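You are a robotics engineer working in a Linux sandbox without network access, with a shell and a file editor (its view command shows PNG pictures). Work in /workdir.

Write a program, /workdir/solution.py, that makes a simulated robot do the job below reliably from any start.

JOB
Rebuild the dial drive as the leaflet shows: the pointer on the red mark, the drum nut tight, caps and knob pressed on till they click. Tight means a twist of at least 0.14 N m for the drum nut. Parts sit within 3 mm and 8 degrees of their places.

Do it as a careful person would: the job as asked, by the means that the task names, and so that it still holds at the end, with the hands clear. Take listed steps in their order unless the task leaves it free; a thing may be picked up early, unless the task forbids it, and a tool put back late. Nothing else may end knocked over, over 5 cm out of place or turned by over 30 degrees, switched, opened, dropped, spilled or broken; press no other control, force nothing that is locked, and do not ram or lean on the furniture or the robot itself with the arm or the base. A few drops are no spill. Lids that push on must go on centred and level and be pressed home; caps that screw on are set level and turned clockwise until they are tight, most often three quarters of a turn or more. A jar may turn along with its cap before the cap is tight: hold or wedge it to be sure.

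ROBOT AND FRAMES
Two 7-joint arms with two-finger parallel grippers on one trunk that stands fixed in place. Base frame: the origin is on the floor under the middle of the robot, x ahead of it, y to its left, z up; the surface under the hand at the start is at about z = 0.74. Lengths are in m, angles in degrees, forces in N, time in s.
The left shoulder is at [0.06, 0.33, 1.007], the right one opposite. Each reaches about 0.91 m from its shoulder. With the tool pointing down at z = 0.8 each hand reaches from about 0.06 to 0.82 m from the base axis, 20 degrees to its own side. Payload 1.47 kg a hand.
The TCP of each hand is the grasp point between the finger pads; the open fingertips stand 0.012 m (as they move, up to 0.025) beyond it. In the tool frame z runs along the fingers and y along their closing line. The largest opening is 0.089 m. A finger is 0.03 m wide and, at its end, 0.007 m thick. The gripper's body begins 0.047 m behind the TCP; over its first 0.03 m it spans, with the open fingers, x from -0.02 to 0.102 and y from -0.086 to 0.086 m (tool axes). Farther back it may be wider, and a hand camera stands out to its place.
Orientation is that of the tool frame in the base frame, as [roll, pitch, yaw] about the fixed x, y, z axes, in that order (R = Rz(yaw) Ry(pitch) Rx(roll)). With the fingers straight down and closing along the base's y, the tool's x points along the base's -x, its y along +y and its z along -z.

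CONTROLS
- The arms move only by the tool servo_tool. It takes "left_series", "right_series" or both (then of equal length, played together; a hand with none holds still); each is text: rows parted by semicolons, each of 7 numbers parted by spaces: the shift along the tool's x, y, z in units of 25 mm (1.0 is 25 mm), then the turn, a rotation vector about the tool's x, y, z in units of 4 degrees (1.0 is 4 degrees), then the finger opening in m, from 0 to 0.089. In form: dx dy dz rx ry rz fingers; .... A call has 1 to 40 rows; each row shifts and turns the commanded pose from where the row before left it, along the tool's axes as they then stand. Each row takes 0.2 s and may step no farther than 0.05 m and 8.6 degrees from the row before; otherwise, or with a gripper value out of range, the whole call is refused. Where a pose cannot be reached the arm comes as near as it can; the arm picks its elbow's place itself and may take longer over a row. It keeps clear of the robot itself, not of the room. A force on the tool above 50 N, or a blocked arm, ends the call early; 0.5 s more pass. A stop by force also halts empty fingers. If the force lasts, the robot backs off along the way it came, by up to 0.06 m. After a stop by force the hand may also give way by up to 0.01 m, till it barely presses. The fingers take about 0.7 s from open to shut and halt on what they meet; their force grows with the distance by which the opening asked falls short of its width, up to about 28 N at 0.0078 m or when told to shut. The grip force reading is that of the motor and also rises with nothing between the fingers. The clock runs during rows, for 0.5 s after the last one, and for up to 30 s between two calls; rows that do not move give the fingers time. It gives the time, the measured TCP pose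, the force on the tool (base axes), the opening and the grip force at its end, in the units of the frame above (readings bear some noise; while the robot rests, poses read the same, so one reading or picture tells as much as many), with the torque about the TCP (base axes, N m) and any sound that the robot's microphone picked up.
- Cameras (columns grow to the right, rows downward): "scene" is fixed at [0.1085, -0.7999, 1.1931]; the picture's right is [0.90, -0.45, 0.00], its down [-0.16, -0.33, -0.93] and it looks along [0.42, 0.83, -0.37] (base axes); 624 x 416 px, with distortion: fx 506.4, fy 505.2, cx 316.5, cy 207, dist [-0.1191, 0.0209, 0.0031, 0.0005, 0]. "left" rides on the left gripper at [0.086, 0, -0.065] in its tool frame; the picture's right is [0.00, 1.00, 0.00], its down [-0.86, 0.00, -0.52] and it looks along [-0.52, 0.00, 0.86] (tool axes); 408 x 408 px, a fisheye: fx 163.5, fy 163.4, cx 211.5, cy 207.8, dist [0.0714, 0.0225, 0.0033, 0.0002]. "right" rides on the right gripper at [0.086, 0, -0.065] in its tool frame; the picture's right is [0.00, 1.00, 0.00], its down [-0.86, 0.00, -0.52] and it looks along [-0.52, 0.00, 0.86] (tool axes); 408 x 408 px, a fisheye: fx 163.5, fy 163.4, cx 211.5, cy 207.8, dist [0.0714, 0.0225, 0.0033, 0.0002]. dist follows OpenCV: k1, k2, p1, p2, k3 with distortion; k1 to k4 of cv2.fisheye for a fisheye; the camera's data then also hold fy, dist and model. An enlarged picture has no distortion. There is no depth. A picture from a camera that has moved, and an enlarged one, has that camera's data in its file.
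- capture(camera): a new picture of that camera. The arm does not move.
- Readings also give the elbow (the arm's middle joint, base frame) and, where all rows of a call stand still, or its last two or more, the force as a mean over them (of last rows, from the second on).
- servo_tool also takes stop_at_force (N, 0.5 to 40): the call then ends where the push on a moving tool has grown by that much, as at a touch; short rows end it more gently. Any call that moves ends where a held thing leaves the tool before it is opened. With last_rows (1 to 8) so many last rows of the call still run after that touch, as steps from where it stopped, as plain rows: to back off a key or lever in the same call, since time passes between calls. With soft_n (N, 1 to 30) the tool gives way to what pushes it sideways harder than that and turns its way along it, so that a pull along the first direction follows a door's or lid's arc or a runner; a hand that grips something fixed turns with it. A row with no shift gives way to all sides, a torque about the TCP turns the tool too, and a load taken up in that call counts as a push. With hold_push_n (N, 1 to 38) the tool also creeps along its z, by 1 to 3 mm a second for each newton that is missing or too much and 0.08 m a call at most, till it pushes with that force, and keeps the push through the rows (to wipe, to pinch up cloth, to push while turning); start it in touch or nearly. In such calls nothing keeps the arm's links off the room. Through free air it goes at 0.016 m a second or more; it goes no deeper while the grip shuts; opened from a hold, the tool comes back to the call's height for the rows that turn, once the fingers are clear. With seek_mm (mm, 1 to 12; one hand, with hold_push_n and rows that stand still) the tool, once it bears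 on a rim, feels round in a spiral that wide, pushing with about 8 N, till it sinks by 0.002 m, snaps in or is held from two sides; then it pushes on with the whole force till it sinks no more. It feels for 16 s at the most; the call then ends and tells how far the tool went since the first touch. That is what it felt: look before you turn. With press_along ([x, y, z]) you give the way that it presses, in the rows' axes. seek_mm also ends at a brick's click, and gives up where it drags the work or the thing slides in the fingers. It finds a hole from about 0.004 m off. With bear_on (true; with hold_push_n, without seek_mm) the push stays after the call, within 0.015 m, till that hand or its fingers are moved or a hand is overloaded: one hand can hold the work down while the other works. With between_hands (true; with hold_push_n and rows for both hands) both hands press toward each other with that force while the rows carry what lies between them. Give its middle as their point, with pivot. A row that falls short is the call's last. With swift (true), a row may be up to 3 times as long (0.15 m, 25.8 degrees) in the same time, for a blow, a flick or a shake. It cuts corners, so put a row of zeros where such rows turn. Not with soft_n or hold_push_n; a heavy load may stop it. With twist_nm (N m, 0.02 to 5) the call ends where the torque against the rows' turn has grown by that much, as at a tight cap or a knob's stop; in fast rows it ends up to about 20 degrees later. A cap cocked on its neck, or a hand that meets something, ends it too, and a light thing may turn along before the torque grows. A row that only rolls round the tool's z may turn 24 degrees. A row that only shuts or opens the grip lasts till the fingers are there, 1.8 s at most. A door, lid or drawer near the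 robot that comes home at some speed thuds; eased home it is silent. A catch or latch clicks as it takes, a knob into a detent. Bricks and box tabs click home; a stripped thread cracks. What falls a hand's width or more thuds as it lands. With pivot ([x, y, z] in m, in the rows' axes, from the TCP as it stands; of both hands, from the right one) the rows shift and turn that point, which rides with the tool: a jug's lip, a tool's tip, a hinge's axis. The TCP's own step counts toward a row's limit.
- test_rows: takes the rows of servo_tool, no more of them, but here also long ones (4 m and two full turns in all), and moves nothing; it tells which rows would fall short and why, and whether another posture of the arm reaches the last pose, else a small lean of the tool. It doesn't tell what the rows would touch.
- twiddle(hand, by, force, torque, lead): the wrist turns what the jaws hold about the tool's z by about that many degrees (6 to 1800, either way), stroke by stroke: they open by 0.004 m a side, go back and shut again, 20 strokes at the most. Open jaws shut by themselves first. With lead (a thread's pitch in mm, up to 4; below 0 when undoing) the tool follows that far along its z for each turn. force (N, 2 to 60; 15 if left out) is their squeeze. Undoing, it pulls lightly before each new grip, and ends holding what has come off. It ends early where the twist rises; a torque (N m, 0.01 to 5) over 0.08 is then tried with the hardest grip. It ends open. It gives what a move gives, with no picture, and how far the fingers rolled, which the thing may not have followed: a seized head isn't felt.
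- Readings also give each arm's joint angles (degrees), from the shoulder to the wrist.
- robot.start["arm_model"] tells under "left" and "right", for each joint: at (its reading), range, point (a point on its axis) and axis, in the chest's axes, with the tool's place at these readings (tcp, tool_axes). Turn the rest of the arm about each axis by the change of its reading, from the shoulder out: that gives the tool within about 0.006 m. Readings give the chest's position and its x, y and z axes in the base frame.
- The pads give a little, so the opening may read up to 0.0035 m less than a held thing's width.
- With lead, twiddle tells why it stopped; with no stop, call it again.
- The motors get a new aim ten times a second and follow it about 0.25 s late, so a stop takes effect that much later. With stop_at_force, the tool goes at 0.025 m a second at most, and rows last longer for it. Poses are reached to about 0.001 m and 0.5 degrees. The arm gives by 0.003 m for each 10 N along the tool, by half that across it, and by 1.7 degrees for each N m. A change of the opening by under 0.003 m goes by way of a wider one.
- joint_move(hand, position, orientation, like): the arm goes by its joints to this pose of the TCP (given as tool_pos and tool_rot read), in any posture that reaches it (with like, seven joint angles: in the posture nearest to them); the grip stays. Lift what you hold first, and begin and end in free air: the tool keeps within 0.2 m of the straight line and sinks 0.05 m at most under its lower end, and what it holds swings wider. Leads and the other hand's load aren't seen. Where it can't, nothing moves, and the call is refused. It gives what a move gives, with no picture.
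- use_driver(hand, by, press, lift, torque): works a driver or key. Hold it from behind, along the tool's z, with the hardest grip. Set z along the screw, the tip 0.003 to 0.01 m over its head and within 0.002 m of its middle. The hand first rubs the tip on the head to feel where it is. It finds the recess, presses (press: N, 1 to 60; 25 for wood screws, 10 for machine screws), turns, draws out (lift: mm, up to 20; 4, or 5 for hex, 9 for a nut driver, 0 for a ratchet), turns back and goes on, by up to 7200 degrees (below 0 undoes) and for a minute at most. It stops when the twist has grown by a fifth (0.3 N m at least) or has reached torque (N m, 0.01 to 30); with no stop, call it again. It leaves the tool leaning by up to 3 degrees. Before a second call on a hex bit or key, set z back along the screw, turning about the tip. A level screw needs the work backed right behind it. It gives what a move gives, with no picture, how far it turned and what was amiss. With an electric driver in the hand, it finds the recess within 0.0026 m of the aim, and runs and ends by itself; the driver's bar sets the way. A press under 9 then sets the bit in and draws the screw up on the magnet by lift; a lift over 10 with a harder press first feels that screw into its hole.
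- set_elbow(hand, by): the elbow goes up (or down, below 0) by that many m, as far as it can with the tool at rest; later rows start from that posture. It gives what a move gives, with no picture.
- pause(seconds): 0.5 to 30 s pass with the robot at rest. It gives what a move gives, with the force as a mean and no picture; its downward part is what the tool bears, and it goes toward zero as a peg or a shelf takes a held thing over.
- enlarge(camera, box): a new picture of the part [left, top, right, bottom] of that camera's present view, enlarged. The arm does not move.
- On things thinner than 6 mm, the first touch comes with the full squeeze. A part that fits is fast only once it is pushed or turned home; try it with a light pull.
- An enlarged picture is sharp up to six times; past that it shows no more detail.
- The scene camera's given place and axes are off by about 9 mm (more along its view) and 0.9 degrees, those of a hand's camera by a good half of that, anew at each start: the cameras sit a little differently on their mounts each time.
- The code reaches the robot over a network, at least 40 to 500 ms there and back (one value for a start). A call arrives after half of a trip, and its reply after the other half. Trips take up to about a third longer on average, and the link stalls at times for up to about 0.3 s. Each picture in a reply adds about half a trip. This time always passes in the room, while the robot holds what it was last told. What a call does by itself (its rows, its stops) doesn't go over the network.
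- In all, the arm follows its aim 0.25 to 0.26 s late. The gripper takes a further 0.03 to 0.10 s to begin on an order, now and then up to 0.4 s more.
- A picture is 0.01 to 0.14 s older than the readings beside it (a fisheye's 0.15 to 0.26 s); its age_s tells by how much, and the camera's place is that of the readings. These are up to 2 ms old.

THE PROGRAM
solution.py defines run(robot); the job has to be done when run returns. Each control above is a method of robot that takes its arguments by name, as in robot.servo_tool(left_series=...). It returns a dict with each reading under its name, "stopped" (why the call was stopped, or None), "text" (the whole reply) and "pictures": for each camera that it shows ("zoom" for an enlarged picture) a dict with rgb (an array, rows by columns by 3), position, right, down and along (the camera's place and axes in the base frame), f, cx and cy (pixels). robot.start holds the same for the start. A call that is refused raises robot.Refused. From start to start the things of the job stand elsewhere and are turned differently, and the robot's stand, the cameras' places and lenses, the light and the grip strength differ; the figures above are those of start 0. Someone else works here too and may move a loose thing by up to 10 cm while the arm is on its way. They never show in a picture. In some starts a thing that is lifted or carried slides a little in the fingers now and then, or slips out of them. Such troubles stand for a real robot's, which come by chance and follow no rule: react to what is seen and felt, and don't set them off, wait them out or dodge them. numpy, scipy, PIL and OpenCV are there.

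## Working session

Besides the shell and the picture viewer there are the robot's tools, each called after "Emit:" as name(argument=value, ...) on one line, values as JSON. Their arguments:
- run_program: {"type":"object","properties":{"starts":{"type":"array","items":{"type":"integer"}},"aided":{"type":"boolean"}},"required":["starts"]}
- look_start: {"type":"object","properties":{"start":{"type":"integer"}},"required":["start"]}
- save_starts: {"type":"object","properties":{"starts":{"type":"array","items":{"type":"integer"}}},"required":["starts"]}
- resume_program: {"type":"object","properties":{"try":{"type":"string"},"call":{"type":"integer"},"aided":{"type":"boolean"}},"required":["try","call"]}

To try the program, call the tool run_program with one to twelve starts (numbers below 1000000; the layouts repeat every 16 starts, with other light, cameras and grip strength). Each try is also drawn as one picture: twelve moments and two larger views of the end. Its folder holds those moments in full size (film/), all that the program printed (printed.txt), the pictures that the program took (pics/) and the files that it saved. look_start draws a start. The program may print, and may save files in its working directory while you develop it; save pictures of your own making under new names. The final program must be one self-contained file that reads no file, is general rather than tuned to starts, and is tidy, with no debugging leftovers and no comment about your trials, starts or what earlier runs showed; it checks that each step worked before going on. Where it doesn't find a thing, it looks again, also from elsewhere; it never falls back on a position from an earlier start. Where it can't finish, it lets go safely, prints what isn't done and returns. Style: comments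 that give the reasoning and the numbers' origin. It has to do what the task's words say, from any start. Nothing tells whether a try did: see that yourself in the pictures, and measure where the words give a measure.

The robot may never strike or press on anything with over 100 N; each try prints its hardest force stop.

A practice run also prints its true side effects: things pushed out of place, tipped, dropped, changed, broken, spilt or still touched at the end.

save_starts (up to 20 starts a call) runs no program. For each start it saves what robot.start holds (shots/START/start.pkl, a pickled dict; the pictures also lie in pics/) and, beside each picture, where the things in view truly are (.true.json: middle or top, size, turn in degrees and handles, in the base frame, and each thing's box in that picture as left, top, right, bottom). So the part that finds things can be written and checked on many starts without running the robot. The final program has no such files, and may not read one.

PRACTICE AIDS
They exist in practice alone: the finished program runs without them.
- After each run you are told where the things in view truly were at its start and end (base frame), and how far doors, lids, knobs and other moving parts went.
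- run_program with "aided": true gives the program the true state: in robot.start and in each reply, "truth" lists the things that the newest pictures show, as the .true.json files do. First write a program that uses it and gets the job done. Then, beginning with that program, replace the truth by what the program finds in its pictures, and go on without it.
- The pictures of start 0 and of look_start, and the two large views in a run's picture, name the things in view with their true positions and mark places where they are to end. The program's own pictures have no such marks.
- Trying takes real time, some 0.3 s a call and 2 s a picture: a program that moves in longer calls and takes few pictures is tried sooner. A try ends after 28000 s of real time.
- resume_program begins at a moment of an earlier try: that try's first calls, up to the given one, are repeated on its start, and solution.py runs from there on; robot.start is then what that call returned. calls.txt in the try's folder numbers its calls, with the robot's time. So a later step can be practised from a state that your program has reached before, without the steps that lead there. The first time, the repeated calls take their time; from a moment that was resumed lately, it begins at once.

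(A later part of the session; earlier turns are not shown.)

Emit:
run_program(starts=[100,101,102,103,104,105])

```text
start 100: the program ran to its end; ended at 1041 s after 570 calls; force stops 0; side effects: none; picture: runs/026_start100/film.png
truly, at the start (base frame, m): dial drive chassis middle [0.671, -0.115, 0.781], turned -90.0 degrees; nylon pulley middle [0.473, -0.091, 0.755], turned -62.0 degrees; nylon pulley middle [0.572, -0.168, 0.755], turned -6.0 degrees; nylon pulley middle [0.58, -0.059, 0.755], turned 106.0 degrees; cord drum middle [0.793, -0.178, 0.761], turned -166.0 degrees; zinc flywheel middle [0.676, -0.346, 0.758], turned -16.0 degrees; orange pointer middle [0.609, -0.292, 0.759], turned 23.0 degrees; red axle cap middle [0.512, 0.129, 0.757], turned 68.0 degrees; red axle cap middle [0.731, 0.096, 0.757], turned 30.0 degrees; red axle cap middle [0.667, 0.14, 0.757], turned -140.0 degrees; drum nut middle [0.439, 0.063, 0.746], turned -121.0 degrees; black drive knob middle [0.552, -0.354, 0.761], turned 32.0 degrees; folded blue t-shirt middle [0.634, -0.564, 0.769], turned -89.0 degrees; folded blue t-shirt middle [0.651, -0.559, 0.749], turned -91.0 degrees; green job board middle [0.635, -0.115, 0.745], turned -90.0 degrees
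truly, at the end (base frame, m): dial drive chassis middle [0.67, -0.115, 0.781], turned -90.0 degrees; nylon pulley middle [0.661, -0.123, 0.781], turned -74.0 degrees; nylon pulley middle [0.713, -0.227, 0.781], turned -41.0 degrees; nylon pulley middle [0.713, -0.003, 0.781], turned -30.0 degrees; cord drum middle [0.65, -0.053, 0.787], turned -164.0 degrees; zinc flywheel middle [0.646, -0.187, 0.782], turned -3.0 degrees; orange pointer middle [0.704, -0.058, 0.782], turned -90.0 degrees; red axle cap middle [0.661, -0.123, 0.792], turned 46.0 degrees; red axle cap middle [0.713, -0.227, 0.792], turned 1.0 degrees; red axle cap middle [0.713, -0.003, 0.792], turned -154.0 degrees; drum nut middle [0.651, -0.053, 0.803], turned -159.0 degrees; black drive knob middle [0.645, -0.187, 0.799], turned 49.0 degrees

start 101: the program ran to its end; ended at 950 s after 462 calls; force stops 0; side effects: none; picture: runs/026_start101/film.png
truly, at the start (base frame, m): dial drive chassis middle [0.582, -0.058, 0.781], turned -89.0 degrees; nylon pulley middle [0.495, -0.036, 0.755], turned -11.0 degrees; nylon pulley middle [0.466, -0.123, 0.755], turned 29.0 degrees; nylon pulley middle [0.674, -0.034, 0.755], turned 78.0 degrees; cord drum middle [0.641, -0.272, 0.761], turned -69.0 degrees; zinc flywheel middle [0.399, -0.07, 0.758], turned 177.0 degrees; orange pointer middle [0.367, -0.288, 0.753], turned -165.0 degrees; red axle cap middle [0.687, 0.073, 0.757], turned 13.0 degrees; red axle cap middle [0.477, -0.276, 0.757], turned 82.0 degrees; red axle cap middle [0.651, 0.207, 0.757], turned 79.0 degrees; drum nut middle [0.479, 0.165, 0.757], turned -71.0 degrees; black drive knob middle [0.375, -0.147, 0.757], turned 77.0 degrees; green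 job board middle [0.546, -0.059, 0.745], turned -89.0 degrees; blue t-shirt middle [0.572, 0.388, 0.788]; wash basket middle [0.55, 0.38, 0.765], turned -180.0 degrees; folded blue t-shirt middle [0.534, -0.514, 0.769], turned -89.0 degrees
truly, at the end (base frame, m): dial drive chassis middle [0.582, -0.059, 0.781], turned -89.0 degrees; nylon pulley middle [0.573, -0.067, 0.781], turned -30.0 degrees; nylon pulley middle [0.627, -0.17, 0.781], turned -10.0 degrees; nylon pulley middle [0.623, 0.054, 0.781], turned 30.0 degrees; cord drum middle [0.562, 0.003, 0.787], turned -44.0 degrees; zinc flywheel middle [0.558, -0.131, 0.782], turned 165.0 degrees; orange pointer middle [0.615, -0.001, 0.782], turned -89.0 degrees; red axle cap middle [0.573, -0.067, 0.792], turned -9.0 degrees; red axle cap middle [0.627, -0.17, 0.792], turned 93.0 degrees; red axle cap middle [0.624, 0.054, 0.792], turned 46.0 degrees; drum nut middle [0.562, 0.003, 0.803], turned -115.0 degrees; black drive knob middle [0.558, -0.131, 0.799], turned 29.0 degrees; folded blue t-shirt middle [0.534, -0.514, 0.769], turned -89.0 degrees; screening can middle [0.52, -0.74, 0.796], turned -90.0 degrees; folded blue t-shirt middle [0.551, -0.509, 0.749], turned -91.0 degrees; screening can middle [0.52, -0.81, 0.796], turned -90.0 degrees

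start 102: the program ran to its end; ended at 969 s after 532 calls; force stops 0; side effects: none; picture: runs/026_start102/film.png
truly, at the start (base frame, m): dial drive chassis middle [0.52, -0.009, 0.781], turned -92.0 degrees; nylon pulley middle [0.414, -0.031, 0.755], turned -104.0 degrees; nylon pulley middle [0.319, -0.078, 0.755], turned -136.0 degrees; nylon pulley middle [0.617, 0.255, 0.755], turned -141.0 degrees; cord drum middle [0.384, -0.226, 0.761], turned -101.0 degrees; zinc flywheel middle [0.56, -0.191, 0.758], turned 174.0 degrees; orange pointer middle [0.323, 0.005, 0.759], turned -164.0 degrees; red axle cap middle [0.354, 0.197, 0.757], turned 162.0 degrees; red axle cap middle [0.641, 0.103, 0.757], turned 118.0 degrees; red axle cap middle [0.503, 0.229, 0.757], turned 107.0 degrees; drum nut middle [0.388, -0.134, 0.757], turned 94.0 degrees; black drive knob middle [0.617, -0.022, 0.761], turned -105.0 degrees; blue t-shirt middle [0.523, 0.438, 0.788]; wash basket middle [0.5, 0.43, 0.765], turned 180.0 degrees; green job board middle [0.484, -0.008, 0.745], turned -92.0 degrees
truly, at the end (base frame, m): dial drive chassis middle [0.52, -0.009, 0.781], turned -92.0 degrees; nylon pulley middle [0.51, -0.016, 0.781], turned -110.0 degrees; nylon pulley middle [0.558, -0.122, 0.781], turned 168.0 degrees; nylon pulley middle [0.567, 0.101, 0.781], turned -154.0 degrees; cord drum middle [0.503, 0.054, 0.787], turned -76.0 degrees; zinc flywheel middle [0.492, -0.08, 0.782], turned -159.0 degrees; orange pointer middle [0.555, 0.046, 0.782], turned -92.0 degrees; red axle cap middle [0.51, -0.017, 0.792], turned 144.0 degrees; red axle cap middle [0.558, -0.123, 0.792], turned 94.0 degrees; red axle cap middle [0.567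, 0.101, 0.792], turned 96.0 degrees; drum nut middle [0.503, 0.054, 0.803], turned 84.0 degrees; black drive knob middle [0.492, -0.08, 0.799], turned -126.0 degrees; screening can middle [0.47, -0.69, 0.796], turned -90.0 degrees; folded blue t-shirt middle [0.484, -0.464, 0.769], turned -89.0 degrees; screening can middle [0.47, -0.76, 0.796], turned -90.0 degrees; red valve middle [0.534, -0.69, 0.798], turned -70.0 degrees
pointer: the left arm was halted (stopped in row 8 (left hand): the held thing left the tool; the commanded pose is now the measured one); looking again

start 103: the program ran to its end; ended at 788 s after 427 calls; force stops 0; side effects: none; picture: runs/026_start103/film.png
truly, at the start (base frame, m): dial drive chassis middle [0.533, -0.158, 0.781], turned -91.0 degrees; nylon pulley middle [0.496, 0.024, 0.755], turned 142.0 degrees; nylon pulley middle [0.531, 0.108, 0.755], turned 143.0 degrees; nylon pulley middle [0.624, -0.165, 0.755], turned 180.0 degrees; cord drum middle [0.529, -0.348, 0.761], turned -165.0 degrees; zinc flywheel middle [0.376, -0.268, 0.758], turned -176.0 degrees; orange pointer middle [0.424, -0.358, 0.759], turned 161.0 degrees; red axle cap middle [0.447, -0.102, 0.757], turned 13.0 degrees; red axle cap middle [0.373, -0.038, 0.757], turned -55.0 degrees; red axle cap middle [0.58, 0.055, 0.757], turned 177.0 degrees; drum nut middle [0.297, -0.232, 0.746], turned 118.0 degrees; black drive knob middle [0.623, -0.297, 0.761], turned 78.0 degrees; green job board middle [0.497, -0.157, 0.745], turned -91.0 degrees; blue t-shirt middle [0.522, 0.288, 0.788]; wash basket middle [0.5, 0.28, 0.765], turned -180.0 degrees
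truly, at the end (base frame, m): dial drive chassis middle [0.531, -0.158, 0.781], turned -91.0 degrees; nylon pulley middle [0.522, -0.165, 0.781], turned 127.0 degrees; nylon pulley middle [0.576, -0.047, 0.781], turned 89.0 degrees; nylon pulley middle [0.572, -0.27, 0.781], turned 152.0 degrees; cord drum middle [0.513, -0.096, 0.787], turned -139.0 degrees; zinc flywheel middle [0.505, -0.229, 0.782], turned 178.0 degrees; orange pointer middle [0.566, -0.103, 0.782], turned -91.0 degrees; red axle cap middle [0.573, -0.27, 0.792], turned -21.0 degrees; red axle cap middle [0.522, -0.166, 0.792], turned -76.0 degrees; red axle cap middle [0.576, -0.046, 0.792], turned 172.0 degrees; drum nut middle [0.513, -0.096, 0.803], turned 75.0 degrees; black drive knob middle [0.505, -0.229, 0.799], turned 77.0 degrees; folded blue t-shirt middle [0.484, -0.614, 0.769], turned -89.0 degrees; folded blue t-shirt middle [0.501, -0.609, 0.749], turned -91.0 degrees; screening can middle [0.47, -0.84, 0.796], turned -90.0 degrees

start 104: the program ran to its end; ended at 1106 s after 553 calls; force stops 0; side effects: none; picture: runs/026_start104/film.png
truly, at the start (base frame, m): dial drive chassis middle [0.571, -0.015, 0.781], turned -90.0 degrees; nylon pulley middle [0.507, 0.257, 0.755], turned 120.0 degrees; nylon pulley middle [0.599, 0.229, 0.755], turned -8.0 degrees; nylon pulley middle [0.396, -0.049, 0.755], turned -92.0 degrees; cord drum middle [0.684, -0.16, 0.761], turned -164.0 degrees; zinc flywheel middle [0.35, -0.161, 0.753], turned 67.0 degrees; orange pointer middle [0.454, 0.018, 0.759], turned -2.0 degrees; red axle cap middle [0.646, 0.228, 0.757], turned 125.0 degrees; red axle cap middle [0.493, -0.237, 0.757], turned 51.0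 degrees; red axle cap middle [0.666, 0.018, 0.757], turned -97.0 degrees; drum nut middle [0.566, -0.186, 0.757], turned 157.0 degrees; black drive knob middle [0.474, -0.164, 0.761], turned 136.0 degrees; green job board middle [0.535, -0.015, 0.745], turned -90.0 degrees; blue t-shirt middle [0.572, 0.438, 0.788]; wash basket middle [0.55, 0.43, 0.765], turned -180.0 degrees; folded blue t-shirt middle [0.534, -0.464, 0.769], turned -89.0 degrees
truly, at the end (base frame, m): dial drive chassis middle [0.571, -0.015, 0.781], turned -90.0 degrees; nylon pulley middle [0.614, 0.097, 0.781], turned 106.0 degrees; nylon pulley middle [0.562, -0.022, 0.781], turned -42.0 degrees; nylon pulley middle [0.614, -0.126, 0.781], turned -147.0 degrees; cord drum middle [0.552, 0.047, 0.787], turned -137.0 degrees; zinc flywheel middle [0.546, -0.086, 0.782], turned 21.0 degrees; orange pointer middle [0.604, 0.043, 0.782], turned -90.0 degrees; red axle cap middle [0.614, 0.097, 0.792], turned 111.0 degrees; red axle cap middle [0.614, -0.127, 0.792], turned 64.0 degrees; red axle cap middle [0.562, -0.023, 0.792], turned -105.0 degrees; drum nut middle [0.552, 0.048, 0.803], turned 161.0 degrees; black drive knob middle [0.546, -0.086, 0.799], turned 130.0 degrees; screening can middle [0.52, -0.69, 0.796], turned -90.0 degrees; folded blue t-shirt middle [0.534, -0.464, 0.769], turned -89.0 degrees; screening can middle [0.52, -0.76, 0.796], turned -90.0 degrees; folded blue t-shirt middle [0.551, -0.459, 0.749], turned -91.0 degrees

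start 105: the program ran to its end; ended at 1302 s after 542 calls; force stops 0; side effects: none; picture: runs/026_start105/film.png
truly, at the start (base frame, m): dial drive chassis middle [0.558, -0.176, 0.781], turned -62.0 degrees; nylon pulley middle [0.326, -0.038, 0.752], turned 162.0 degrees; nylon pulley middle [0.55, 0.107, 0.755], turned 97.0 degrees; nylon pulley middle [0.568, 0.053, 0.755], turned 77.0 degrees; cord drum middle [0.593, -0.384, 0.761], turned -165.0 degrees; zinc flywheel middle [0.322, -0.383, 0.755], turned 90.0 degrees; orange pointer middle [0.409, -0.006, 0.759], turned -154.0 degrees; red axle cap middle [0.337, -0.105, 0.757], turned 85.0 degrees; red axle cap middle [0.473, 0.073, 0.757], turned 83.0 degrees; red axle cap middle [0.575, 0.008, 0.757], turned -159.0 degrees; drum nut middle [0.352, -0.325, 0.757], turned 0.0 degrees; black drive knob middle [0.293, -0.212, 0.75], turned 27.0 degrees; blue t-shirt middle [0.522, 0.288, 0.788]; wash basket middle [0.5, 0.28, 0.765], turned -180.0 degrees; green job board middle [0.495, -0.161, 0.745], turned -90.0 degrees; yellow duster middle [0.784, 0.244, 0.758]
truly, at the end (base frame, m): dial drive chassis middle [0.557, -0.176, 0.781], turned -62.0 degrees; nylon pulley middle [0.649, -0.254, 0.781], turned 69.0 degrees; nylon pulley middle [0.542, -0.057, 0.781], turned -38.0 degrees; nylon pulley middle [0.553, -0.187, 0.781], turned 54.0 degrees; cord drum middle [0.511, -0.13, 0.787], turned -128.0 degrees; zinc flywheel middle [0.57, -0.251, 0.782], turned 46.0 degrees; orange pointer middle [0.56, -0.11, 0.782], turned -62.0 degrees; red axle cap middle [0.648, -0.254, 0.792], turned 59.0 degrees; red axle cap middle [0.542, -0.057, 0.792], turned 68.0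 degrees; red axle cap middle [0.553, -0.187, 0.792], turned -176.0 degrees; drum nut middle [0.511, -0.13, 0.803], turned -13.0 degrees; black drive knob middle [0.57, -0.251, 0.799], turned -2.0 degrees; folded blue t-shirt middle [0.484, -0.614, 0.769], turned -89.0 degrees; folded blue t-shirt middle [0.501, -0.609, 0.749], turned -91.0 degrees; screening can middle [0.47, -0.84, 0.796], turned -90.0 degrees
pointer: the pointer is not where it was; looking again
```

```bash
cd /workdir; ls runs/026_start102 runs/026_start102/film; cat dev/chk.py; cat runs/026_start102/printed.txt; grep -n twiddle runs/026_start10*/calls.txt | cut -c1-260
```

```text
runs/026_start102:
calls.txt
film
film.png
pics
printed.txt
solution.py

runs/026_start102/film:
00_0s.png
01_38s.png
02_64s.png
03_100s.png
04_156s.png
05_220s.png
06_276s.png
07_382s.png
08_477s.png
09_676s.png
10_828s.png
11_969s.png
from off import *
import re
for f in sorted(glob.glob(f'/workdir/runs/{int(sys.argv[1]):03d}_*/data.pkl')):
    D=pickle.load(open(f,'rb')); T=D['log'][-1]['truth']
    print(f.split('/')[-2],[(t['name'].split()[-1],t['centre'][2]) for t in T if 'cap' in t['name']])
pointer: the left arm was halted (stopped in row 8 (left hand): the held thing left the tool; the commanded pose is now the measured one); looking again
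runs/026_start100/calls.txt:517:517 893.7 s twiddle
runs/026_start100/calls.txt:531:531 972.8 s twiddle
runs/026_start100/calls.txt:554:554 1013.9 s twiddle
runs/026_start101/calls.txt:416:416 804.0 s twiddle
runs/026_start101/calls.txt:429:429 881.4 s twiddle
runs/026_start101/calls.txt:446:446 923.0 s twiddle
runs/026_start102/calls.txt:483:483 828.0 s twiddle
runs/026_start102/calls.txt:503:503 914.9 s twiddle
runs/026_start102/calls.txt:516:516 941.9 s twiddle
runs/026_start103/calls.txt:383:383 651.2 s twiddle
runs/026_start103/calls.txt:397:397 728.6 s twiddle
runs/026_start103/calls.txt:410:410 761.1 s twiddle
runs/026_start104/calls.txt:505:505 957.0 s twiddle
runs/026_start104/calls.txt:518:518 1036.4 s twiddle
runs/026_start104/calls.txt:531:531 1064.2 s twiddle
runs/026_start105/calls.txt:500:500 1153.5 s twiddle
runs/026_start105/calls.txt:513:513 1235.8 s twiddle
runs/026_start105/calls.txt:526:526 1272.2 s twiddle
```

View /workdir/runs/026_start105/film.png

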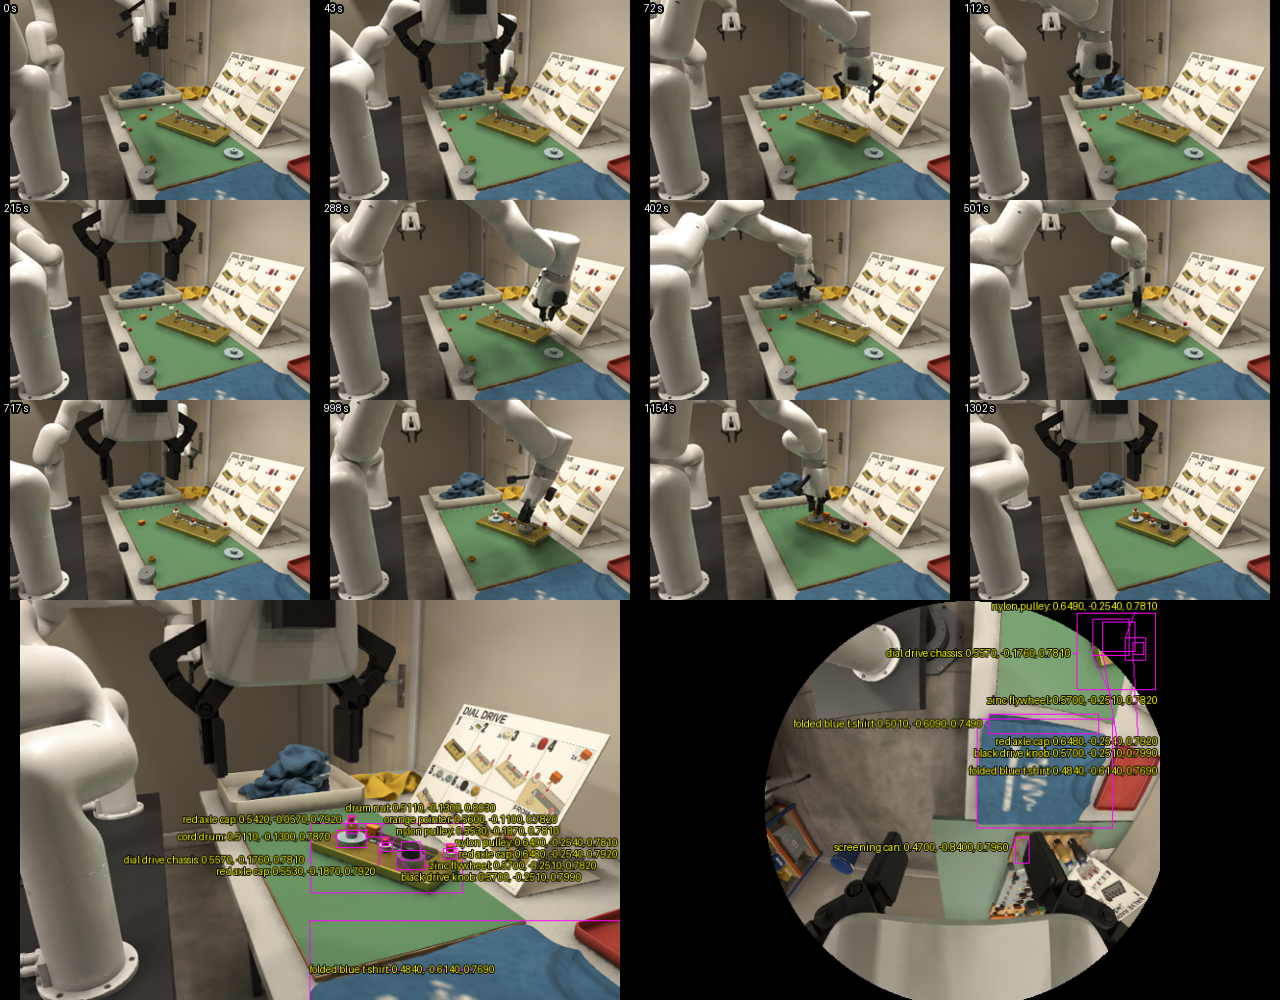

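```bash
cd /workdir; cat dev/span.sh dev/ctx.sh dev/off.py dev/t38.py; grep -E "SCRAMBLED|RESULT|PRINT" runs/025_start38/log.txt | cut -c1-200
```

```text
#!/bin/bash
awk -v a=$3 -v b=$4 '$1>=a && $1<=b' /workdir/runs/$1_start$2/log.txt | sed 's/  */ /g; s/axle at the dial.s //; s/stop_at_force/sf/' | cut -c1-${W:-170}
#!/bin/bash
# ctx.sh run start before after [max]
f=$(ls /workdir/runs/$1_start$2/log.txt); grep -B$3 -A$4 -m${5:-9} PRINT $f | sed 's/  */ /g; s/axle at the dial.s //; s/stop_at_force/sf/' | cut -c1-${W:-170}
"""offline helpers"""
import json,glob,pickle,time,sys
import numpy as np, cv2
from PIL import Image
from lib import *
np.set_printoptions(precision=2,suppress=True,linewidth=200)
class FakeArm:
    def __init__(s,side): s.side=side; s.mount=np.eye(4); s.pose=np.eye(4); s.gap=.089
def loadview(fn,arm):
    d=json.load(open(fn.replace('.png','.json'))); d['rgb']=np.array(Image.open(fn).convert('RGB'))
    v=View(d,arm); v.hand=v.given@inv(CAMERA); return v
def sheet(ims,cols,fn='/workdir/pics/m.png',sz=None):
    if sz: ims=[cv2.resize(i,(sz,sz*i.shape[0]//i.shape[1]),interpolation=cv2.INTER_AREA) for i in ims]
    ims=list(ims)+[np.zeros_like(ims[0])]*(-len(ims)%cols)
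    Image.fromarray(np.vstack([np.hstack(ims[i:i+cols]) for i in range(0,len(ims),cols)])).save(fn)
def dots(im,px,col=(0,0,255),r=1.0,k=1):
    for u in px:
        if np.all(abs(u)<3000): cv2.circle(im,tuple(((u*k+(k-1)/2)*16).astype(int).tolist()),int(r*16),col,-1,cv2.LINE_AA,4)
def datasets(): return sorted(glob.glob('/workdir/runs/01[12]*/data.pkl'),key=lambda f:int(f.split('start')[1].split('/')[0]))
def loaddata(fn):
    D=pickle.load(open(fn,'rb')); A={s:FakeArm(s) for s in('left','right')}
    for e in D['log']:
        a=A[e['side']]; a.pose=e['hand']; a.gap=e['gap']; e['view']=View(e['pic'],a)
    D['arms']=A; D['n']=int(fn.split('start')[1].split('/')[0]); return D

def caldata(fn):
    D=loaddata(fn); ch,m=pickle.load(open('/workdir/dev/cal.pkl','rb'))[D['n']]; D['ch']=ch
    for s,a in D['arms'].items(): a.mount=m[s]
    return D
def crop(v,P,rad,sz=280,pts=(),cols=((255,0,255),(0,255,255),(255,255,0))):
    u=v.project(P); k=sz/2/(rad*v.f/np.linalg.norm(P-v.eye))
    M=np.array([[k,0,sz/2-k*u[0]],[0,k,sz/2-k*u[1]]]); im=cv2.warpAffine(v.rgb,M,(sz,sz),flags=cv2.INTER_CUBIC)
    for p,c in zip(pts,cols): dots(im,(v.project(p) if p.shape[-1]==3 else p)@M[:,:2].T+M[:,2],c,1.0)
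    return im
KINDS=dict(pulley=PULLEY,cap=CAP,flywheel=FLYWHEEL,drum=DRUM,knob=KNOB,nut=NUT,pointer=POINTER)
def kind(t): return KINDS[t['name'].split()[-1]]
def flat_truth(t,D):
    z=D['ch'][2,3]-.02-(.011 if t['foot_top_z'][0]<.745 else 0)
    P=shift(*t['centre'][:2],z)@turn_z(t['yaw'])
    return Thing(kind(t),P@shift(0,.0095,0) if kind(t) is POINTER else P)
def groups(D):
    G={}
    for e in D['log']:
        if e['tag']=='part': G.setdefault(tuple(e['truth']['centre']),(e['truth'],[]))[1].append(e['view'])
    return list(G.values())
def over(th,v,sz=280,others=()):
    return crop(v,th.middle,th.shape.radius*1.15,sz,[th.edges(v,others)[0]])
def bench_of(D):
    V=[e['view'] for e in D['log'] if e['tag']=='over']
    try: B=pickle.load(open('/workdir/dev/boards.pkl','rb'))[D['n']]
    except Exception: B=find_board(V,D['ch'])
    return Bench(D['ch'],B),V
def parts_truth(D): return [t for t in D['things'] if t['name'].split()[-1] in KINDS]
def rundata(run,start):
    D=pickle.load(open(f'/workdir/runs/{run:03d}_start{start}/data.pkl','rb'))
    for e in D['log']:
        a=FakeArm(e['side']); a.pose=e['hand']; a.gap=e['gap']; a.mount=e['mount']; e['view']=View(e['pic'],a)
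        e['held']=e['load'] and Thing(KINDS[e['load'][0]],e['hand']@e['load'][1])
    return D
def label(im,t):
    im=np.ascontiguousarray(im); cv2.putText(im,t,(4,14),0,0.45,(0,0,0),3); cv2.putText(im,t,(4,14),0,0.45,(255,255,255),1); return im
def full(v,pts=(),sz=400,cols=((255,0,255),(0,255,255),(255,255,0))):
    k=sz/v.rgb.shape[1]; im=cv2.resize(v.rgb,(sz,sz),interpolation=cv2.INTER_AREA if k<1 else cv2.INTER_CUBIC)
    for p,c in zip(pts,cols): dots(im,v.project(p),c,1.0,k)
    return im
def sub(p,*pairs):
    p='/workdir/dev/'+p; s=open(p).read()
    for a,b in pairs:
        assert a in s,a
        s=s.replace(a,b)
    open(p,'w').write(s)
from off import *
import types
def setup(run,start,skip=('pulley','cap')):
    D=rundata(run,start); rb=types.SimpleNamespace(start=pickle.load(open('/workdir/shots/0/start.pkl','rb')))
    F=Fitter(rb); F.bench=Bench(D['chassis'],D['board']); F.red_mark=-.056; D['ch']=D['chassis']
    for t in parts_truth(D):
        if t['name'].split()[-1] not in skip:
            th=flat_truth(t,D); th.flat=True; F.bench.loose.append(th)
    return D,F
if __name__=='__main__':
  for st in (32,47):
    D,F=setup(19,st); steps=steps_of_leaflet(F.bench.chassis)
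    for s in steps[:6]: F.bench.fitted.append(Thing(s[0],F.seat(s)))
    th=[t for t in F.bench.loose if t.shape is POINTER][0]; seat=F.seat(steps[6]); T=Terrain(F.bench,th)
    print(st,heading(seat[:3,0]),heading(th.pose[:3,0]))
    for arm in F.arms:
        best={}
        for width,frames,costs in grips(POINTER):
            c=best_poses(T,arm,seat[None],0.,width,frames)[0]+costs; c0=best_poses(T,arm,th.pose[None],0.,width,frames)[0]
            for f,a,b in zip(frames,c,c0):
                k=(round(heading(f[:3,1])/90)%4)
                if a<best.get(k,(np.inf,))[0]: best[k]=(a,b,180-tilt(f),arm.posture(seat@f)[1:],arm.posture(th.pose@f)[1:])
        print(arm.side)
        for k,v in best.items(): print('  ',k,np.round(v[:3],1),np.round(v[3],2),np.round(v[4],2))
    p=plan_move(T,F.choice_of_arms(),th,seat[None]); print('direct',p.cost)
 190.7 SCRAMBLED pulley [([119.0, 28.0, 4.0], 180)]
 405.2 RESULT pulley ok 214s 0
 428.8 SCRAMBLED pulley [([-7.0, -18.0, 7.0], 16), ([112.0, 43.0, 10.0], 180)]
 612.8 RESULT pulley ok 184s 0
 646.8 SCRAMBLED pulley [([-148.0, 78.0, -16.0], 0)]
 821.2 RESULT pulley ok 174s 0
 860.3 SCRAMBLED cap [([126.0, 103.0, -14.0], 0)]
1001.9 RESULT cap ok 142s 0
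1037.7 SCRAMBLED cap [([-2.0, 8.0, 6.0], 87), ([112.0, 43.0, 21.0], 0)]
1361.4 PRINT cap: the cap is not where it was; looking again
1709.0 PRINT cap: no grip on the cap holds up at a closer look; looking again
1886.1 PRINT cap: the cap is not where it was; looking again
2195.6 PRINT cap: no grip on the cap holds up at a closer look; looking again
2195.6 RESULT cap FAILED Skip()
2579.4 RESULT cap ok 177s 0
2610.8 SCRAMBLED pointer [([-60.0, 33.0, 11.0], 0)]
2688.6 RESULT pointer ok 78s 0
2728.9 SCRAMBLED flywheel [([67.0, -38.0, 24.0], 57)]
3102.4 RESULT flywheel ok 374s 0
3134.9 SCRAMBLED drum [([-81.0, -9.0, 30.0], 57)]
3372.9 RESULT drum ok 238s 0
3398.2 SCRAMBLED knob [([81.0, -24.0, 35.0], 34)]
3637.2 PRINT knob: the knob is not where it was; looking again
3836.5 PRINT knob: the knob is not where it was; looking again
    try: _do(s,step,MODE=='drop' or step[0] is not PULLEY); say('RESULT',step[0].name,'ok','%.0fs'%(CLOCK[0]-t0),len(TROUBLES)-N0[0])
4201.8 PRINT EXC SystemExit('limit')
```

```bash
cd /workdir; W=150 dev/span.sh 025 38 1037 1720 | grep -v "chassis seen" | head -90
```

```text
1037.7 SCRAMBLED cap [([-2.0, 8.0, 6.0], 87), ([112.0, 43.0, 21.0], 0)]
1040.7 free_hands -> None 
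1044.0 locate_chassis -> None 
1047.0 glance_at_dial l -> True 
1047.0 check_seat cap -> None None
1050.7 locate_chassis -> None 
1055.7 check_seat cap -> None None
1055.7 finish (cap middle axle 15) -> (False None) 
1146.7 recognise 1 (0.4992 <cap [ 706. -361.1 746.9] t61>)
1159.3 recognise 2 (0.5346 <cap [ 705.5 -361.7 744.3] t121>)
1159.3 recognise 2 (0.5321 <cap [ 705.5 -361.7 744.3] t121>)
1159.3 recognise 2 (0.04525 <pointer [ 698.7 -364.4 764.1] t68>)
1159.3 recognise 2 (0.1464 <flywheel [ 701.5 -322. 763.1] t73>)
1159.3 recognise 2 (0.2926 <drum [ 687.1 -367.8 767.8] t61>)
1159.3 recognise 2 (0.1638 <knob [ 693.8 -359.7 756.2] t64>)
1159.3 recognise 2 (0.1057 <nut [ 699.9 -363.1 752.2] t57>)
1159.3 inspect <cap [ 710.5 -342.8 747.9] t124> -> <cap [ 705.5 -361.7 744.3] t121> 
1159.3 survey -> None board [482.8 -9.2 751.2] <cap [502.9 228. 757.2] t0F> <knob [616.6 -22.3 761.2] t0F> <flywheel [ 560.1 -191.3 758.2] t0F> <drum 
1159.3 plan <cap [ 705.5 -361.7 744.3] t121> [510.1 -17.1 786.2] -> (Plan 25.3r w13 a120 h1 r176 x8 False) 
1182.6 recognise 3 (0.307 <cap [ 705.9 -372.4 746.7] t58>)
1193.8 recognise 1 (0.6524 <cap [ 705.1 -365.7 746. ] t65>)
1206.4 recognise 2 (0.6138 <cap [ 704.8 -365.5 746.5] t65>)
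1206.4 recognise 2 (0.6138 <cap [ 704.8 -365.5 746.5] t65>)
1206.4 recognise 2 (0.06238 <pointer [ 703.5 -366.3 757.3] t60>)
1206.4 recognise 2 (0.2276 <flywheel [ 690.3 -398.2 746.3] t116>)
1206.4 recognise 2 (0.2701 <drum [ 692.5 -389.2 760. ] t64>)
1206.4 recognise 2 (0.212 <knob [ 683.5 -361.8 755. ] t114>)
1206.4 recognise 2 (0.08778 <nut [ 702.8 -362.4 755.6] t119>)
1206.4 inspect <cap [ 705.5 -361.7 744.3] t121> -> <cap [ 704.8 -365.5 746.5] t65> 
1206.4 plan <cap [ 704.8 -365.5 746.5] t65> [510.1 -17.1 786.2] -> (Plan 19.4r w13 a80 h15 r174 x-8 False) 
1233.0 recognise 3 (0.3918 <cap [ 705.3 -365.2 745.3] t65>)
1243.2 recognise 1 (0.6457 <cap [ 705.5 -365.7 744.9] t65>)
1256.4 recognise 2 (0.512 <cap [ 705.1 -364.9 745.4] t66>)
1256.4 recognise 2 (0.488 <cap [ 705.8 -360.8 744.1] t66>)
1256.4 recognise 2 (0.04976 <pointer [ 697.1 -369.9 751. ] t111>)
1256.4 recognise 2 (0.138 <flywheel [ 690.3 -384.8 761.2] t69>)
1256.4 recognise 2 (0.1829 <drum [ 693.6 -389. 756.6] t63>)
1256.4 recognise 2 (0.2233 <knob [ 683.5 -373.2 754.9] t67>)
1256.4 recognise 2 (0.04953 <nut [ 702.5 -369.5 748.3] t59>)
1256.4 inspect <cap [ 704.8 -365.5 746.5] t65> -> <cap [ 705.1 -364.9 745.4] t66> 
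1256.4 plan <cap [ 705.1 -364.9 745.4] t66> [510.1 -17.1 786.2] -> (Plan 19.9r w13 a80 h14 r176 x-8 False) 
1286.1 recognise 3 (0.3143 <cap [ 705. -364.5 745.6] t66>)
1297.6 recognise 1 (0.65 <cap [ 705.4 -362.2 745.1] t65>)
1310.7 recognise 2 (0.545 <cap [ 705.4 -364.2 745. ] t66>)
1310.7 recognise 2 (0.5383 <cap [ 705.5 -360.5 744.7] t66>)
1310.7 recognise 2 (0.03029 <pointer [ 696.7 -379. 748.2] t90F>)
1310.7 recognise 2 (0.1525 <flywheel [ 691.8 -399.7 742.6] t64>)
1310.7 recognise 2 (0.1579 <drum [ 694.1 -392.6 755.9] t64>)
1310.7 recognise 2 (0.2314 <knob [ 683.7 -362. 754.6] t114>)
1310.7 recognise 2 (0.08498 <nut [ 704.1 -366.5 753. ] t120>)
1310.7 inspect <cap [ 705.1 -364.9 745.4] t66> -> <cap [ 705.4 -364.2 745. ] t66> 
1310.7 plan <cap [ 705.4 -364.2 745. ] t66> [510.1 -17.1 786.2] -> (Plan 19.9r w13 a80 h14 r178 x-8 False) 
1337.9 recognise 3 (0.3454 <cap [ 705.1 -364.2 745.6] t66>)
1348.2 recognise 1 (0.6465 <cap [ 705.7 -366. 745. ] t65>)
1361.4 recognise 2 (0.469 <cap [ 706. -363.6 743.9] t67>)
1361.4 recognise 2 (0.4512 <cap [ 706. -363.6 743.9] t67>)
1361.4 recognise 2 (0.02558 <pointer [ 698.6 -377.2 752.1] t121>)
1361.4 recognise 2 (0.1337 <flywheel [ 689. -365.7 764.2] t57>)
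1361.4 recognise 2 (0.1948 <drum [ 692.9 -394.9 758.3] t64>)
1361.4 recognise 2 (0.2397 <knob [ 683.8 -362.3 754.4] t115>)
1361.4 recognise 2 (0.07976 <nut [ 703. -366.1 751.7] t112>)
1361.4 inspect <cap [ 705.4 -364.2 745. ] t66> -> None 
1361.4 pick RAISED Trouble('the cap is not where it was')
1361.4 PRINT cap: the cap is not where it was; looking again
1385.7 free_hands -> None 
1396.3 locate_chassis -> None 
1399.5 glance_at_dial r -> True 
1399.5 check_seat cap -> None None
1403.1 locate_chassis -> None 
1408.1 check_seat cap -> None None
1408.1 finish (cap middle axle 15) -> (False None) 
1493.1 recognise 1 (0.5634 <cap [527.9 -8.4 777. ] t90F>)
1499.2 recognise 2 (0.6139 <cap [527.9 -8.4 777.1] t85>)
1499.2 recognise 2 (0.6139 <cap [527.9 -8.4 777.1] t85>)
1499.2 recognise 2 (0.03225 <pointer [530.2 -35.9 798.2] t90F>)
1499.2 recognise 2 (0.1242 <flywheel [533.2 2.2 793.6] t55>)
1499.2 recognise 2 (0.1745 <drum [539.4 -19.4 790.1] t126>)
1499.2 recognise 2 (0.2208 <knob [537.6 -35.5 786.1] t82>)
1499.2 recognise 2 (0.2185 <nut [523.3 9.6 782.4] t82>)
1499.2 inspect <cap [527.5 -8.5 777. ] t90F> -> <cap [527.9 -8.4 777.1] t85> 
1499.2 survey -> None board [483.1 -9.4 751.2] <drum [ 383.3 -226.2 761.2] t0F> <flywheel [ 559.6 -191.1 758.2] t0F> <nut [ 388. -134.5 757.7] t0F> <c
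1499.2 plan <cap [527.9 -8.4 777.1] t85> [510.1 -17.1 786.2] -> (Plan 9.6l w13 a80 h6 r233 x-8 False) 
1530.4 recognise 3 (0.579 <cap [527.5 -8.8 777.2] t90F>)
1541.8 recognise 1 (0.6331 <cap [527.3 -8.3 778.5] t86>)
1547.8 recognise 2 (0.6276 <cap [527.7 -8.4 777.6] t85>)
1547.8 recognise 2 (0.6276 <cap [527.7 -8.4 777.6] t85>)
1547.8 recognise 2 (0.03861 <pointer [527.1 -38.1 793.6] t98>)
1547.8 recognise 2 (0.0783 <flywheel [540.1 -18.2 792. ] t48>)
1547.8 recognise 2 (0.1524 <drum [539.8 -19. 789.6] t126>)
1547.8 recognise 2 (0.226 <knob [537.3 -35.6 786.6] t82>)
```

```bash
cd /workdir; W=150 dev/span.sh 025 38 1548 2400 | grep -v "chassis seen" | grep -vE "recognise 2 .*<(pointer|flywheel|drum|knob|nut)" | head -100
```

```text
1579.7 recognise 3 (0.5666 <cap [527.5 -8.7 777.5] t90F>)
1593.0 recognise 1 (0.6331 <cap [527.4 -8.1 778.1] t86>)
1599.5 recognise 2 (0.6317 <cap [527.7 -8.2 777.4] t84>)
1599.5 recognise 2 (0.6317 <cap [527.7 -8.2 777.4] t84>)
1599.5 inspect <cap [527.7 -8.4 777.6] t85> -> <cap [527.7 -8.2 777.4] t84> 
1599.5 plan <cap [527.7 -8.2 777.4] t84> [510.1 -17.1 786.2] -> (Plan 9.6l w13 a80 h6 r233 x-8 False) 
1635.5 recognise 3 (0.5176 <cap [527.6 -8.7 777.4] t90F>)
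1649.4 recognise 1 (0.5562 <cap [527.9 -8.2 777.4] t90F>)
1656.0 recognise 2 (0.5932 <cap [527.7 -8.2 777.8] t85>)
1656.0 recognise 2 (0.5932 <cap [527.7 -8.2 777.8] t85>)
1656.0 inspect <cap [527.7 -8.2 777.4] t84> -> <cap [527.7 -8.2 777.8] t85> 
1656.0 plan <cap [527.7 -8.2 777.8] t85> [510.1 -17.1 786.2] -> (Plan 8.9l w13 a80 h5 r235 x-8 False) 
1690.5 recognise 3 (0.5135 <cap [527.7 -8.6 777.5] t90F>)
1702.8 recognise 1 (0.6415 <cap [527.4 -8.3 778.1] t86>)
1709.0 recognise 2 (0.5951 <cap [527.5 -8.4 777.6] t84>)
1709.0 recognise 2 (0.5951 <cap [527.5 -8.4 777.6] t84>)
1709.0 inspect <cap [527.7 -8.2 777.8] t85> -> <cap [527.5 -8.4 777.6] t84> 
1709.0 pick RAISED Trouble('no grip on the cap holds up at a closer look')
1709.0 PRINT cap: no grip on the cap holds up at a closer look; looking again
1730.5 free_hands -> None 
1735.0 locate_chassis -> None 
1738.1 glance_at_dial l -> True 
1738.1 check_seat cap -> None None
1741.5 locate_chassis -> None 
1746.4 check_seat cap -> None None
1746.4 finish (cap middle axle 15) -> (False None) 
1834.8 recognise 1 (0.6339 <cap [ 706.4 -407.3 743.2] t117>)
1839.9 recognise 2 (0.6287 <cap [ 706.5 -401.9 742.9] t116>)
1839.9 recognise 2 (0.6004 <cap [ 706.5 -401.9 742.9] t116>)
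1839.9 inspect <cap [ 706.1 -394.8 745.8] t70> -> <cap [ 706.5 -401.9 742.9] t116> 
1839.9 survey -> None board [482.9 -9.4 751.2] <knob [616.5 -22.4 761.2] t0F> <drum [ 383.6 -226.6 761.2] t0F> <nut [ 388.1 -134.4 757.7] t0F> <flywhe
1839.9 plan <cap [ 706.5 -401.9 742.9] t116> [510.1 -17.1 786.2] -> (Plan 29.4r w13 a120 h4 r171 x8 False) 
1868.0 recognise 3 (0.3959 <cap [ 706.6 -402. 742.6] t116>)
1878.7 recognise 1 (0.6521 <cap [ 706.8 -402.4 742.3] t66>)
1886.1 recognise 2 (0.3129 <cap [ 706.6 -402. 742.8] t117>)
1886.1 recognise 2 (0.3035 <cap [ 704.6 -403.9 746.9] t116>)
1886.1 inspect <cap [ 706.5 -401.9 742.9] t116> -> None 
1886.1 pick RAISED Trouble('the cap is not where it was')
1886.1 PRINT cap: the cap is not where it was; looking again
1907.1 free_hands -> None 
1914.2 locate_chassis -> None 
1917.3 glance_at_dial r -> True 
1917.3 check_seat cap -> None None
1920.6 locate_chassis -> None 
1925.6 check_seat cap -> None None
1925.6 finish (cap middle axle 15) -> (False None) 
2013.4 recognise 1 (0.6191 <cap [528. -8.5 777.2] t90F>)
2019.5 recognise 2 (0.6061 <cap [527.6 -8.6 777.8] t84>)
2019.5 recognise 2 (0.6061 <cap [527.6 -8.6 777.8] t84>)
2019.5 inspect <cap [525.7 -9.2 777.4] t102> -> <cap [527.6 -8.6 777.8] t84> 
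2019.5 survey -> None board [483. -9.3 751.2] <knob [616.6 -22.3 761.2] t0F> <cap [502.9 228. 757.2] t0F> <flywheel [ 560.3 -191.2 758.2] t0F> <drum [
2019.5 plan <cap [527.6 -8.6 777.8] t84> [510.1 -17.1 786.2] -> (Plan 8.8l w13 a80 h4 r236 x-8 False) 
2046.2 recognise 3 (0.591 <cap [527.5 -8.8 777.4] t90F>)
2058.4 recognise 1 (0.6151 <cap [528.2 -8.3 777.5] t90F>)
2064.7 recognise 2 (0.5466 <cap [527.5 -8.5 777.5] t90F>)
2064.7 recognise 2 (0.5466 <cap [527.5 -8.5 777.5] t90F>)
2064.7 inspect <cap [527.6 -8.6 777.8] t84> -> <cap [527.5 -8.5 777.5] t90F> 
2064.7 plan <cap [527.5 -8.5 777.5] t90F> [510.1 -17.1 786.2] -> (Plan 12.4l w13 a90 h1 r59 x8 False) 
2090.7 recognise 3 (0.578 <cap [527.5 -8.5 777.7] t85>)
2099.1 recognise 1 (0.6127 <cap [527.5 -8.4 777.5] t90F>)
2105.3 recognise 2 (0.6421 <cap [527.5 -8.4 777.5] t86>)
2105.3 recognise 2 (0.6366 <cap [527.5 -8.4 777.5] t84>)
2105.3 inspect <cap [527.5 -8.5 777.5] t90F> -> <cap [527.5 -8.4 777.5] t86> 
2105.3 plan <cap [527.5 -8.4 777.5] t86> [510.1 -17.1 786.2] -> (Plan 9.5l w13 a80 h6 r237 x-8 False) 
2135.0 recognise 3 (0.5709 <cap [527.4 -8.8 777.2] t90F>)
2146.6 recognise 1 (0.6017 <cap [528. -8.5 777. ] t90F>)
2152.4 recognise 2 (0.6396 <cap [527.5 -8.5 777.8] t85>)
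2152.4 recognise 2 (0.6396 <cap [527.5 -8.5 777.8] t85>)
2152.4 inspect <cap [527.5 -8.4 777.5] t86> -> <cap [527.5 -8.5 777.8] t85> 
2152.4 plan <cap [527.5 -8.5 777.8] t85> [510.1 -17.1 786.2] -> (Plan 9.7l w13 a80 h7 r239 x-8 False) 
2178.1 recognise 3 (0.584 <cap [527.5 -8.7 777.4] t90F>)
2189.8 recognise 1 (0.5811 <cap [527.9 -8.2 777.5] t90F>)
2195.6 recognise 2 (0.5889 <cap [527.7 -8.3 777.5] t85>)
2195.6 recognise 2 (0.5746 <cap [527.8 -8.2 777.6] t85>)
2195.6 inspect <cap [527.5 -8.5 777.8] t85> -> <cap [527.7 -8.3 777.5] t85> 
2195.6 pick RAISED Trouble('no grip on the cap holds up at a closer look')
2195.6 PRINT cap: no grip on the cap holds up at a closer look; looking again
2195.6 RESULT cap FAILED Skip()
2218.3 free_hands -> None 
2218.3 plan <cap [527.7 -8.3 777.5] t85> [567.1 100.6 786.2] -> (Plan 9.2l w13 a80 h5 r237 x-8 False) 
2225.2 recognise 3 (0.5809 <cap [527.7 -8.5 777.1] t90F>)
2237.5 recognise 1 (0.6388 <cap [526.9 -8.3 778.6] t86>)
2243.6 recognise 2 (0.649 <cap [527.6 -8.4 777.2] t84>)
2243.6 recognise 2 (0.649 <cap [527.6 -8.4 777.2] t84>)
2243.6 inspect <cap [527.7 -8.3 777.5] t85> -> <cap [527.6 -8.4 777.2] t84> 
2243.6 plan <cap [527.6 -8.4 777.2] t84> [567.1 100.6 786.2] -> (Plan 9.8l w13 a80 h6 r239 x-8 False) 
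2274.5 recognise 3 (0.5772 <cap [527.4 -8.8 777.4] t90F>)
2287.6 recognise 1 (0.61 <cap [527.4 -8.3 778.4] t85>)
2293.5 recognise 2 (0.6195 <cap [527.8 -8.4 777.5] t85>)
2293.5 recognise 2 (0.6195 <cap [527.8 -8.4 777.5] t85>)
2293.5 inspect <cap [527.6 -8.4 777.2] t84> -> <cap [527.8 -8.4 777.5] t85> 
2293.5 plan <cap [527.8 -8.4 777.5] t85> [567.1 100.6 786.2] -> (Plan 9.6l w13 a80 h6 r238 x-8 False) 
2325.7 recognise 3 (0.5991 <cap [527.7 -8.6 777.4] t90F>)
2338.9 recognise 1 (0.6726 <cap [527.1 -8.4 778.7] t86>)
2345.2 recognise 2 (0.6382 <cap [527.8 -8.4 777.5] t85>)
2345.2 recognise 2 (0.6382 <cap [527.8 -8.4 777.5] t85>)
2345.2 inspect <cap [527.8 -8.4 777.5] t85> -> <cap [527.8 -8.4 777.5] t85> 
2345.2 plan <cap [527.8 -8.4 777.5] t85> [567.1 100.6 786.2] -> (Plan 9.4l w13 a80 h6 r234 x-8 False) 
2381.2 recognise 3 (0.6262 <cap [527.6 -8.6 777.4] t90F>)
2395.9 recognise 1 (0.599 <cap [527.9 -8.2 777.4] t90F>)
```

```bash
cd /workdir; for s in 40 44 45; do echo == $s; grep -E "SCRAMBLED|RESULT|PRINT" runs/025_start$s/log.txt | cut -c1-160; done
```

```text
== 40
 274.4 SCRAMBLED pulley [([155.0, 30.0, -8.0], 90)]
 756.1 RESULT pulley ok 482s 0
 782.3 SCRAMBLED pulley [([35.0, -8.0, 4.0], 180), ([112.0, 43.0, 10.0], 0)]
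1047.1 RESULT pulley ok 265s 0
1083.6 SCRAMBLED pulley [([-97.0, 24.0, 4.0], 180)]
1314.6 RESULT pulley ok 231s 0
1345.5 SCRAMBLED cap [([104.0, 71.0, -14.0], 0)]
1532.0 RESULT cap ok 186s 0
1567.1 SCRAMBLED cap [([112.0, 43.0, 21.0], 0), ([25.0, -26.0, 6.0], 87)]
1795.5 PRINT cap: the cap is not where it was; looking again
2389.3 PRINT cap: a finger met something beside the cap; looking again
3397.2 RESULT cap FAILED GiveUp('the cap could not be fitted')
3637.2 RESULT cap ok 186s 0
3671.7 SCRAMBLED pointer [([-32.0, 129.0, -18.0], 116)]
3823.0 PRINT pointer: the fingers find no way to bring the pointer to its seat; looking again
3994.5 PRINT pointer: the fingers find no way to bring the pointer to its seat; looking again
4186.3 PRINT pointer: the fingers find no way to bring the pointer to its seat; looking again
    try: _do(s,step,MODE=='drop' or step[0] is not PULLEY); say('RESULT',step[0].name,'ok','%.0fs'%(CLOCK[0]-t0),len(TROUBLES)-N0[0])
4205.5 PRINT EXC SystemExit('limit')
== 44
 211.1 SCRAMBLED pulley [([-144.0, 47.0, -17.0], 0)]
 390.9 RESULT pulley ok 180s 0
 438.9 SCRAMBLED pulley [([-26.0, -37.0, 3.0], 180)]
 639.2 RESULT pulley ok 200s 0
 669.6 SCRAMBLED pulley [([149.0, 93.0, -9.0], 90), ([8.0, -9.0, 9.0], 180)]
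 963.0 RESULT pulley ok 293s 0
 998.4 SCRAMBLED cap [([-108.0, 34.0, 20.0], 0), ([-39.0, 128.0, -15.0], 0)]
1427.1 PRINT cap: the fingers find no way to bring the cap to its seat; looking again
1959.3 PRINT cap: the cap slipped out of the fingers; looking again
2343.5 RESULT cap ok 1345s 2
2694.9 RESULT cap ok 319s 0
2729.1 SCRAMBLED cap [([8.0, -9.0, 20.0], 0), ([37.0, 81.0, -15.0], 87)]
3024.3 PRINT cap: no grip on the cap holds up at a closer look; looking again
3347.6 PRINT cap: no grip on the cap holds up at a closer look; looking again
3681.8 PRINT cap: no grip on the cap holds up at a closer look; looking again
4122.0 RESULT cap ok 1393s 3
4168.6 SCRAMBLED pointer []
    try: _do(s,step,MODE=='drop' or step[0] is not PULLEY); say('RESULT',step[0].name,'ok','%.0fs'%(CLOCK[0]-t0),len(TROUBLES)-N0[0])
4201.7 PRINT EXC SystemExit('limit')
== 45
 226.2 SCRAMBLED pulley [([118.0, 25.0, 4.0], 180)]
 428.8 RESULT pulley ok 203s 0
 466.5 SCRAMBLED pulley [([111.0, 43.0, 10.0], 180), ([27.0, 7.0, 4.0], 180)]
 648.1 RESULT pulley ok 182s 0
 675.5 SCRAMBLED pulley [([-195.0, 62.0, -16.0], 0)]
 860.6 RESULT pulley ok 185s 0
 892.9 SCRAMBLED cap [([121.0, 16.0, 6.0], 0)]
1080.2 RESULT cap ok 187s 0
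1112.8 SCRAMBLED cap [([112.0, 43.0, 21.0], 0), ([15.0, -57.0, 6.0], 0)]
1295.8 RESULT cap ok 183s 0
1319.6 SCRAMBLED cap [([-106.0, -4.0, 6.0], 0)]
1503.3 RESULT cap ok 184s 0
1800.9 RESULT pointer ok 264s 0
1828.8 SCRAMBLED flywheel [([69.0, -45.0, 21.0], 44)]
1974.3 RESULT flywheel ok 146s 0
2000.1 SCRAMBLED drum [([-26.0, -33.0, 13.0], 6)]
2197.3 RESULT drum ok 197s 0
2221.0 SCRAMBLED knob [([118.0, -7.0, 16.0], 90)]
2618.4 RESULT knob ok 397s 0
2643.8 SCRAMBLED nut [([-73.0, 22.0, 6.0], 180)]
2738.4 PRINT nut: the fingers find no way to bring the nut to its seat; looking again
2848.2 PRINT nut: the fingers find no way to bring the nut to its seat; looking again
2955.7 PRINT nut: the fingers find no way to bring the nut to its seat; looking again
3064.7 PRINT nut: the fingers find no way to bring the nut to its seat; looking again
3064.7 RESULT nut FAILED Skip()
```

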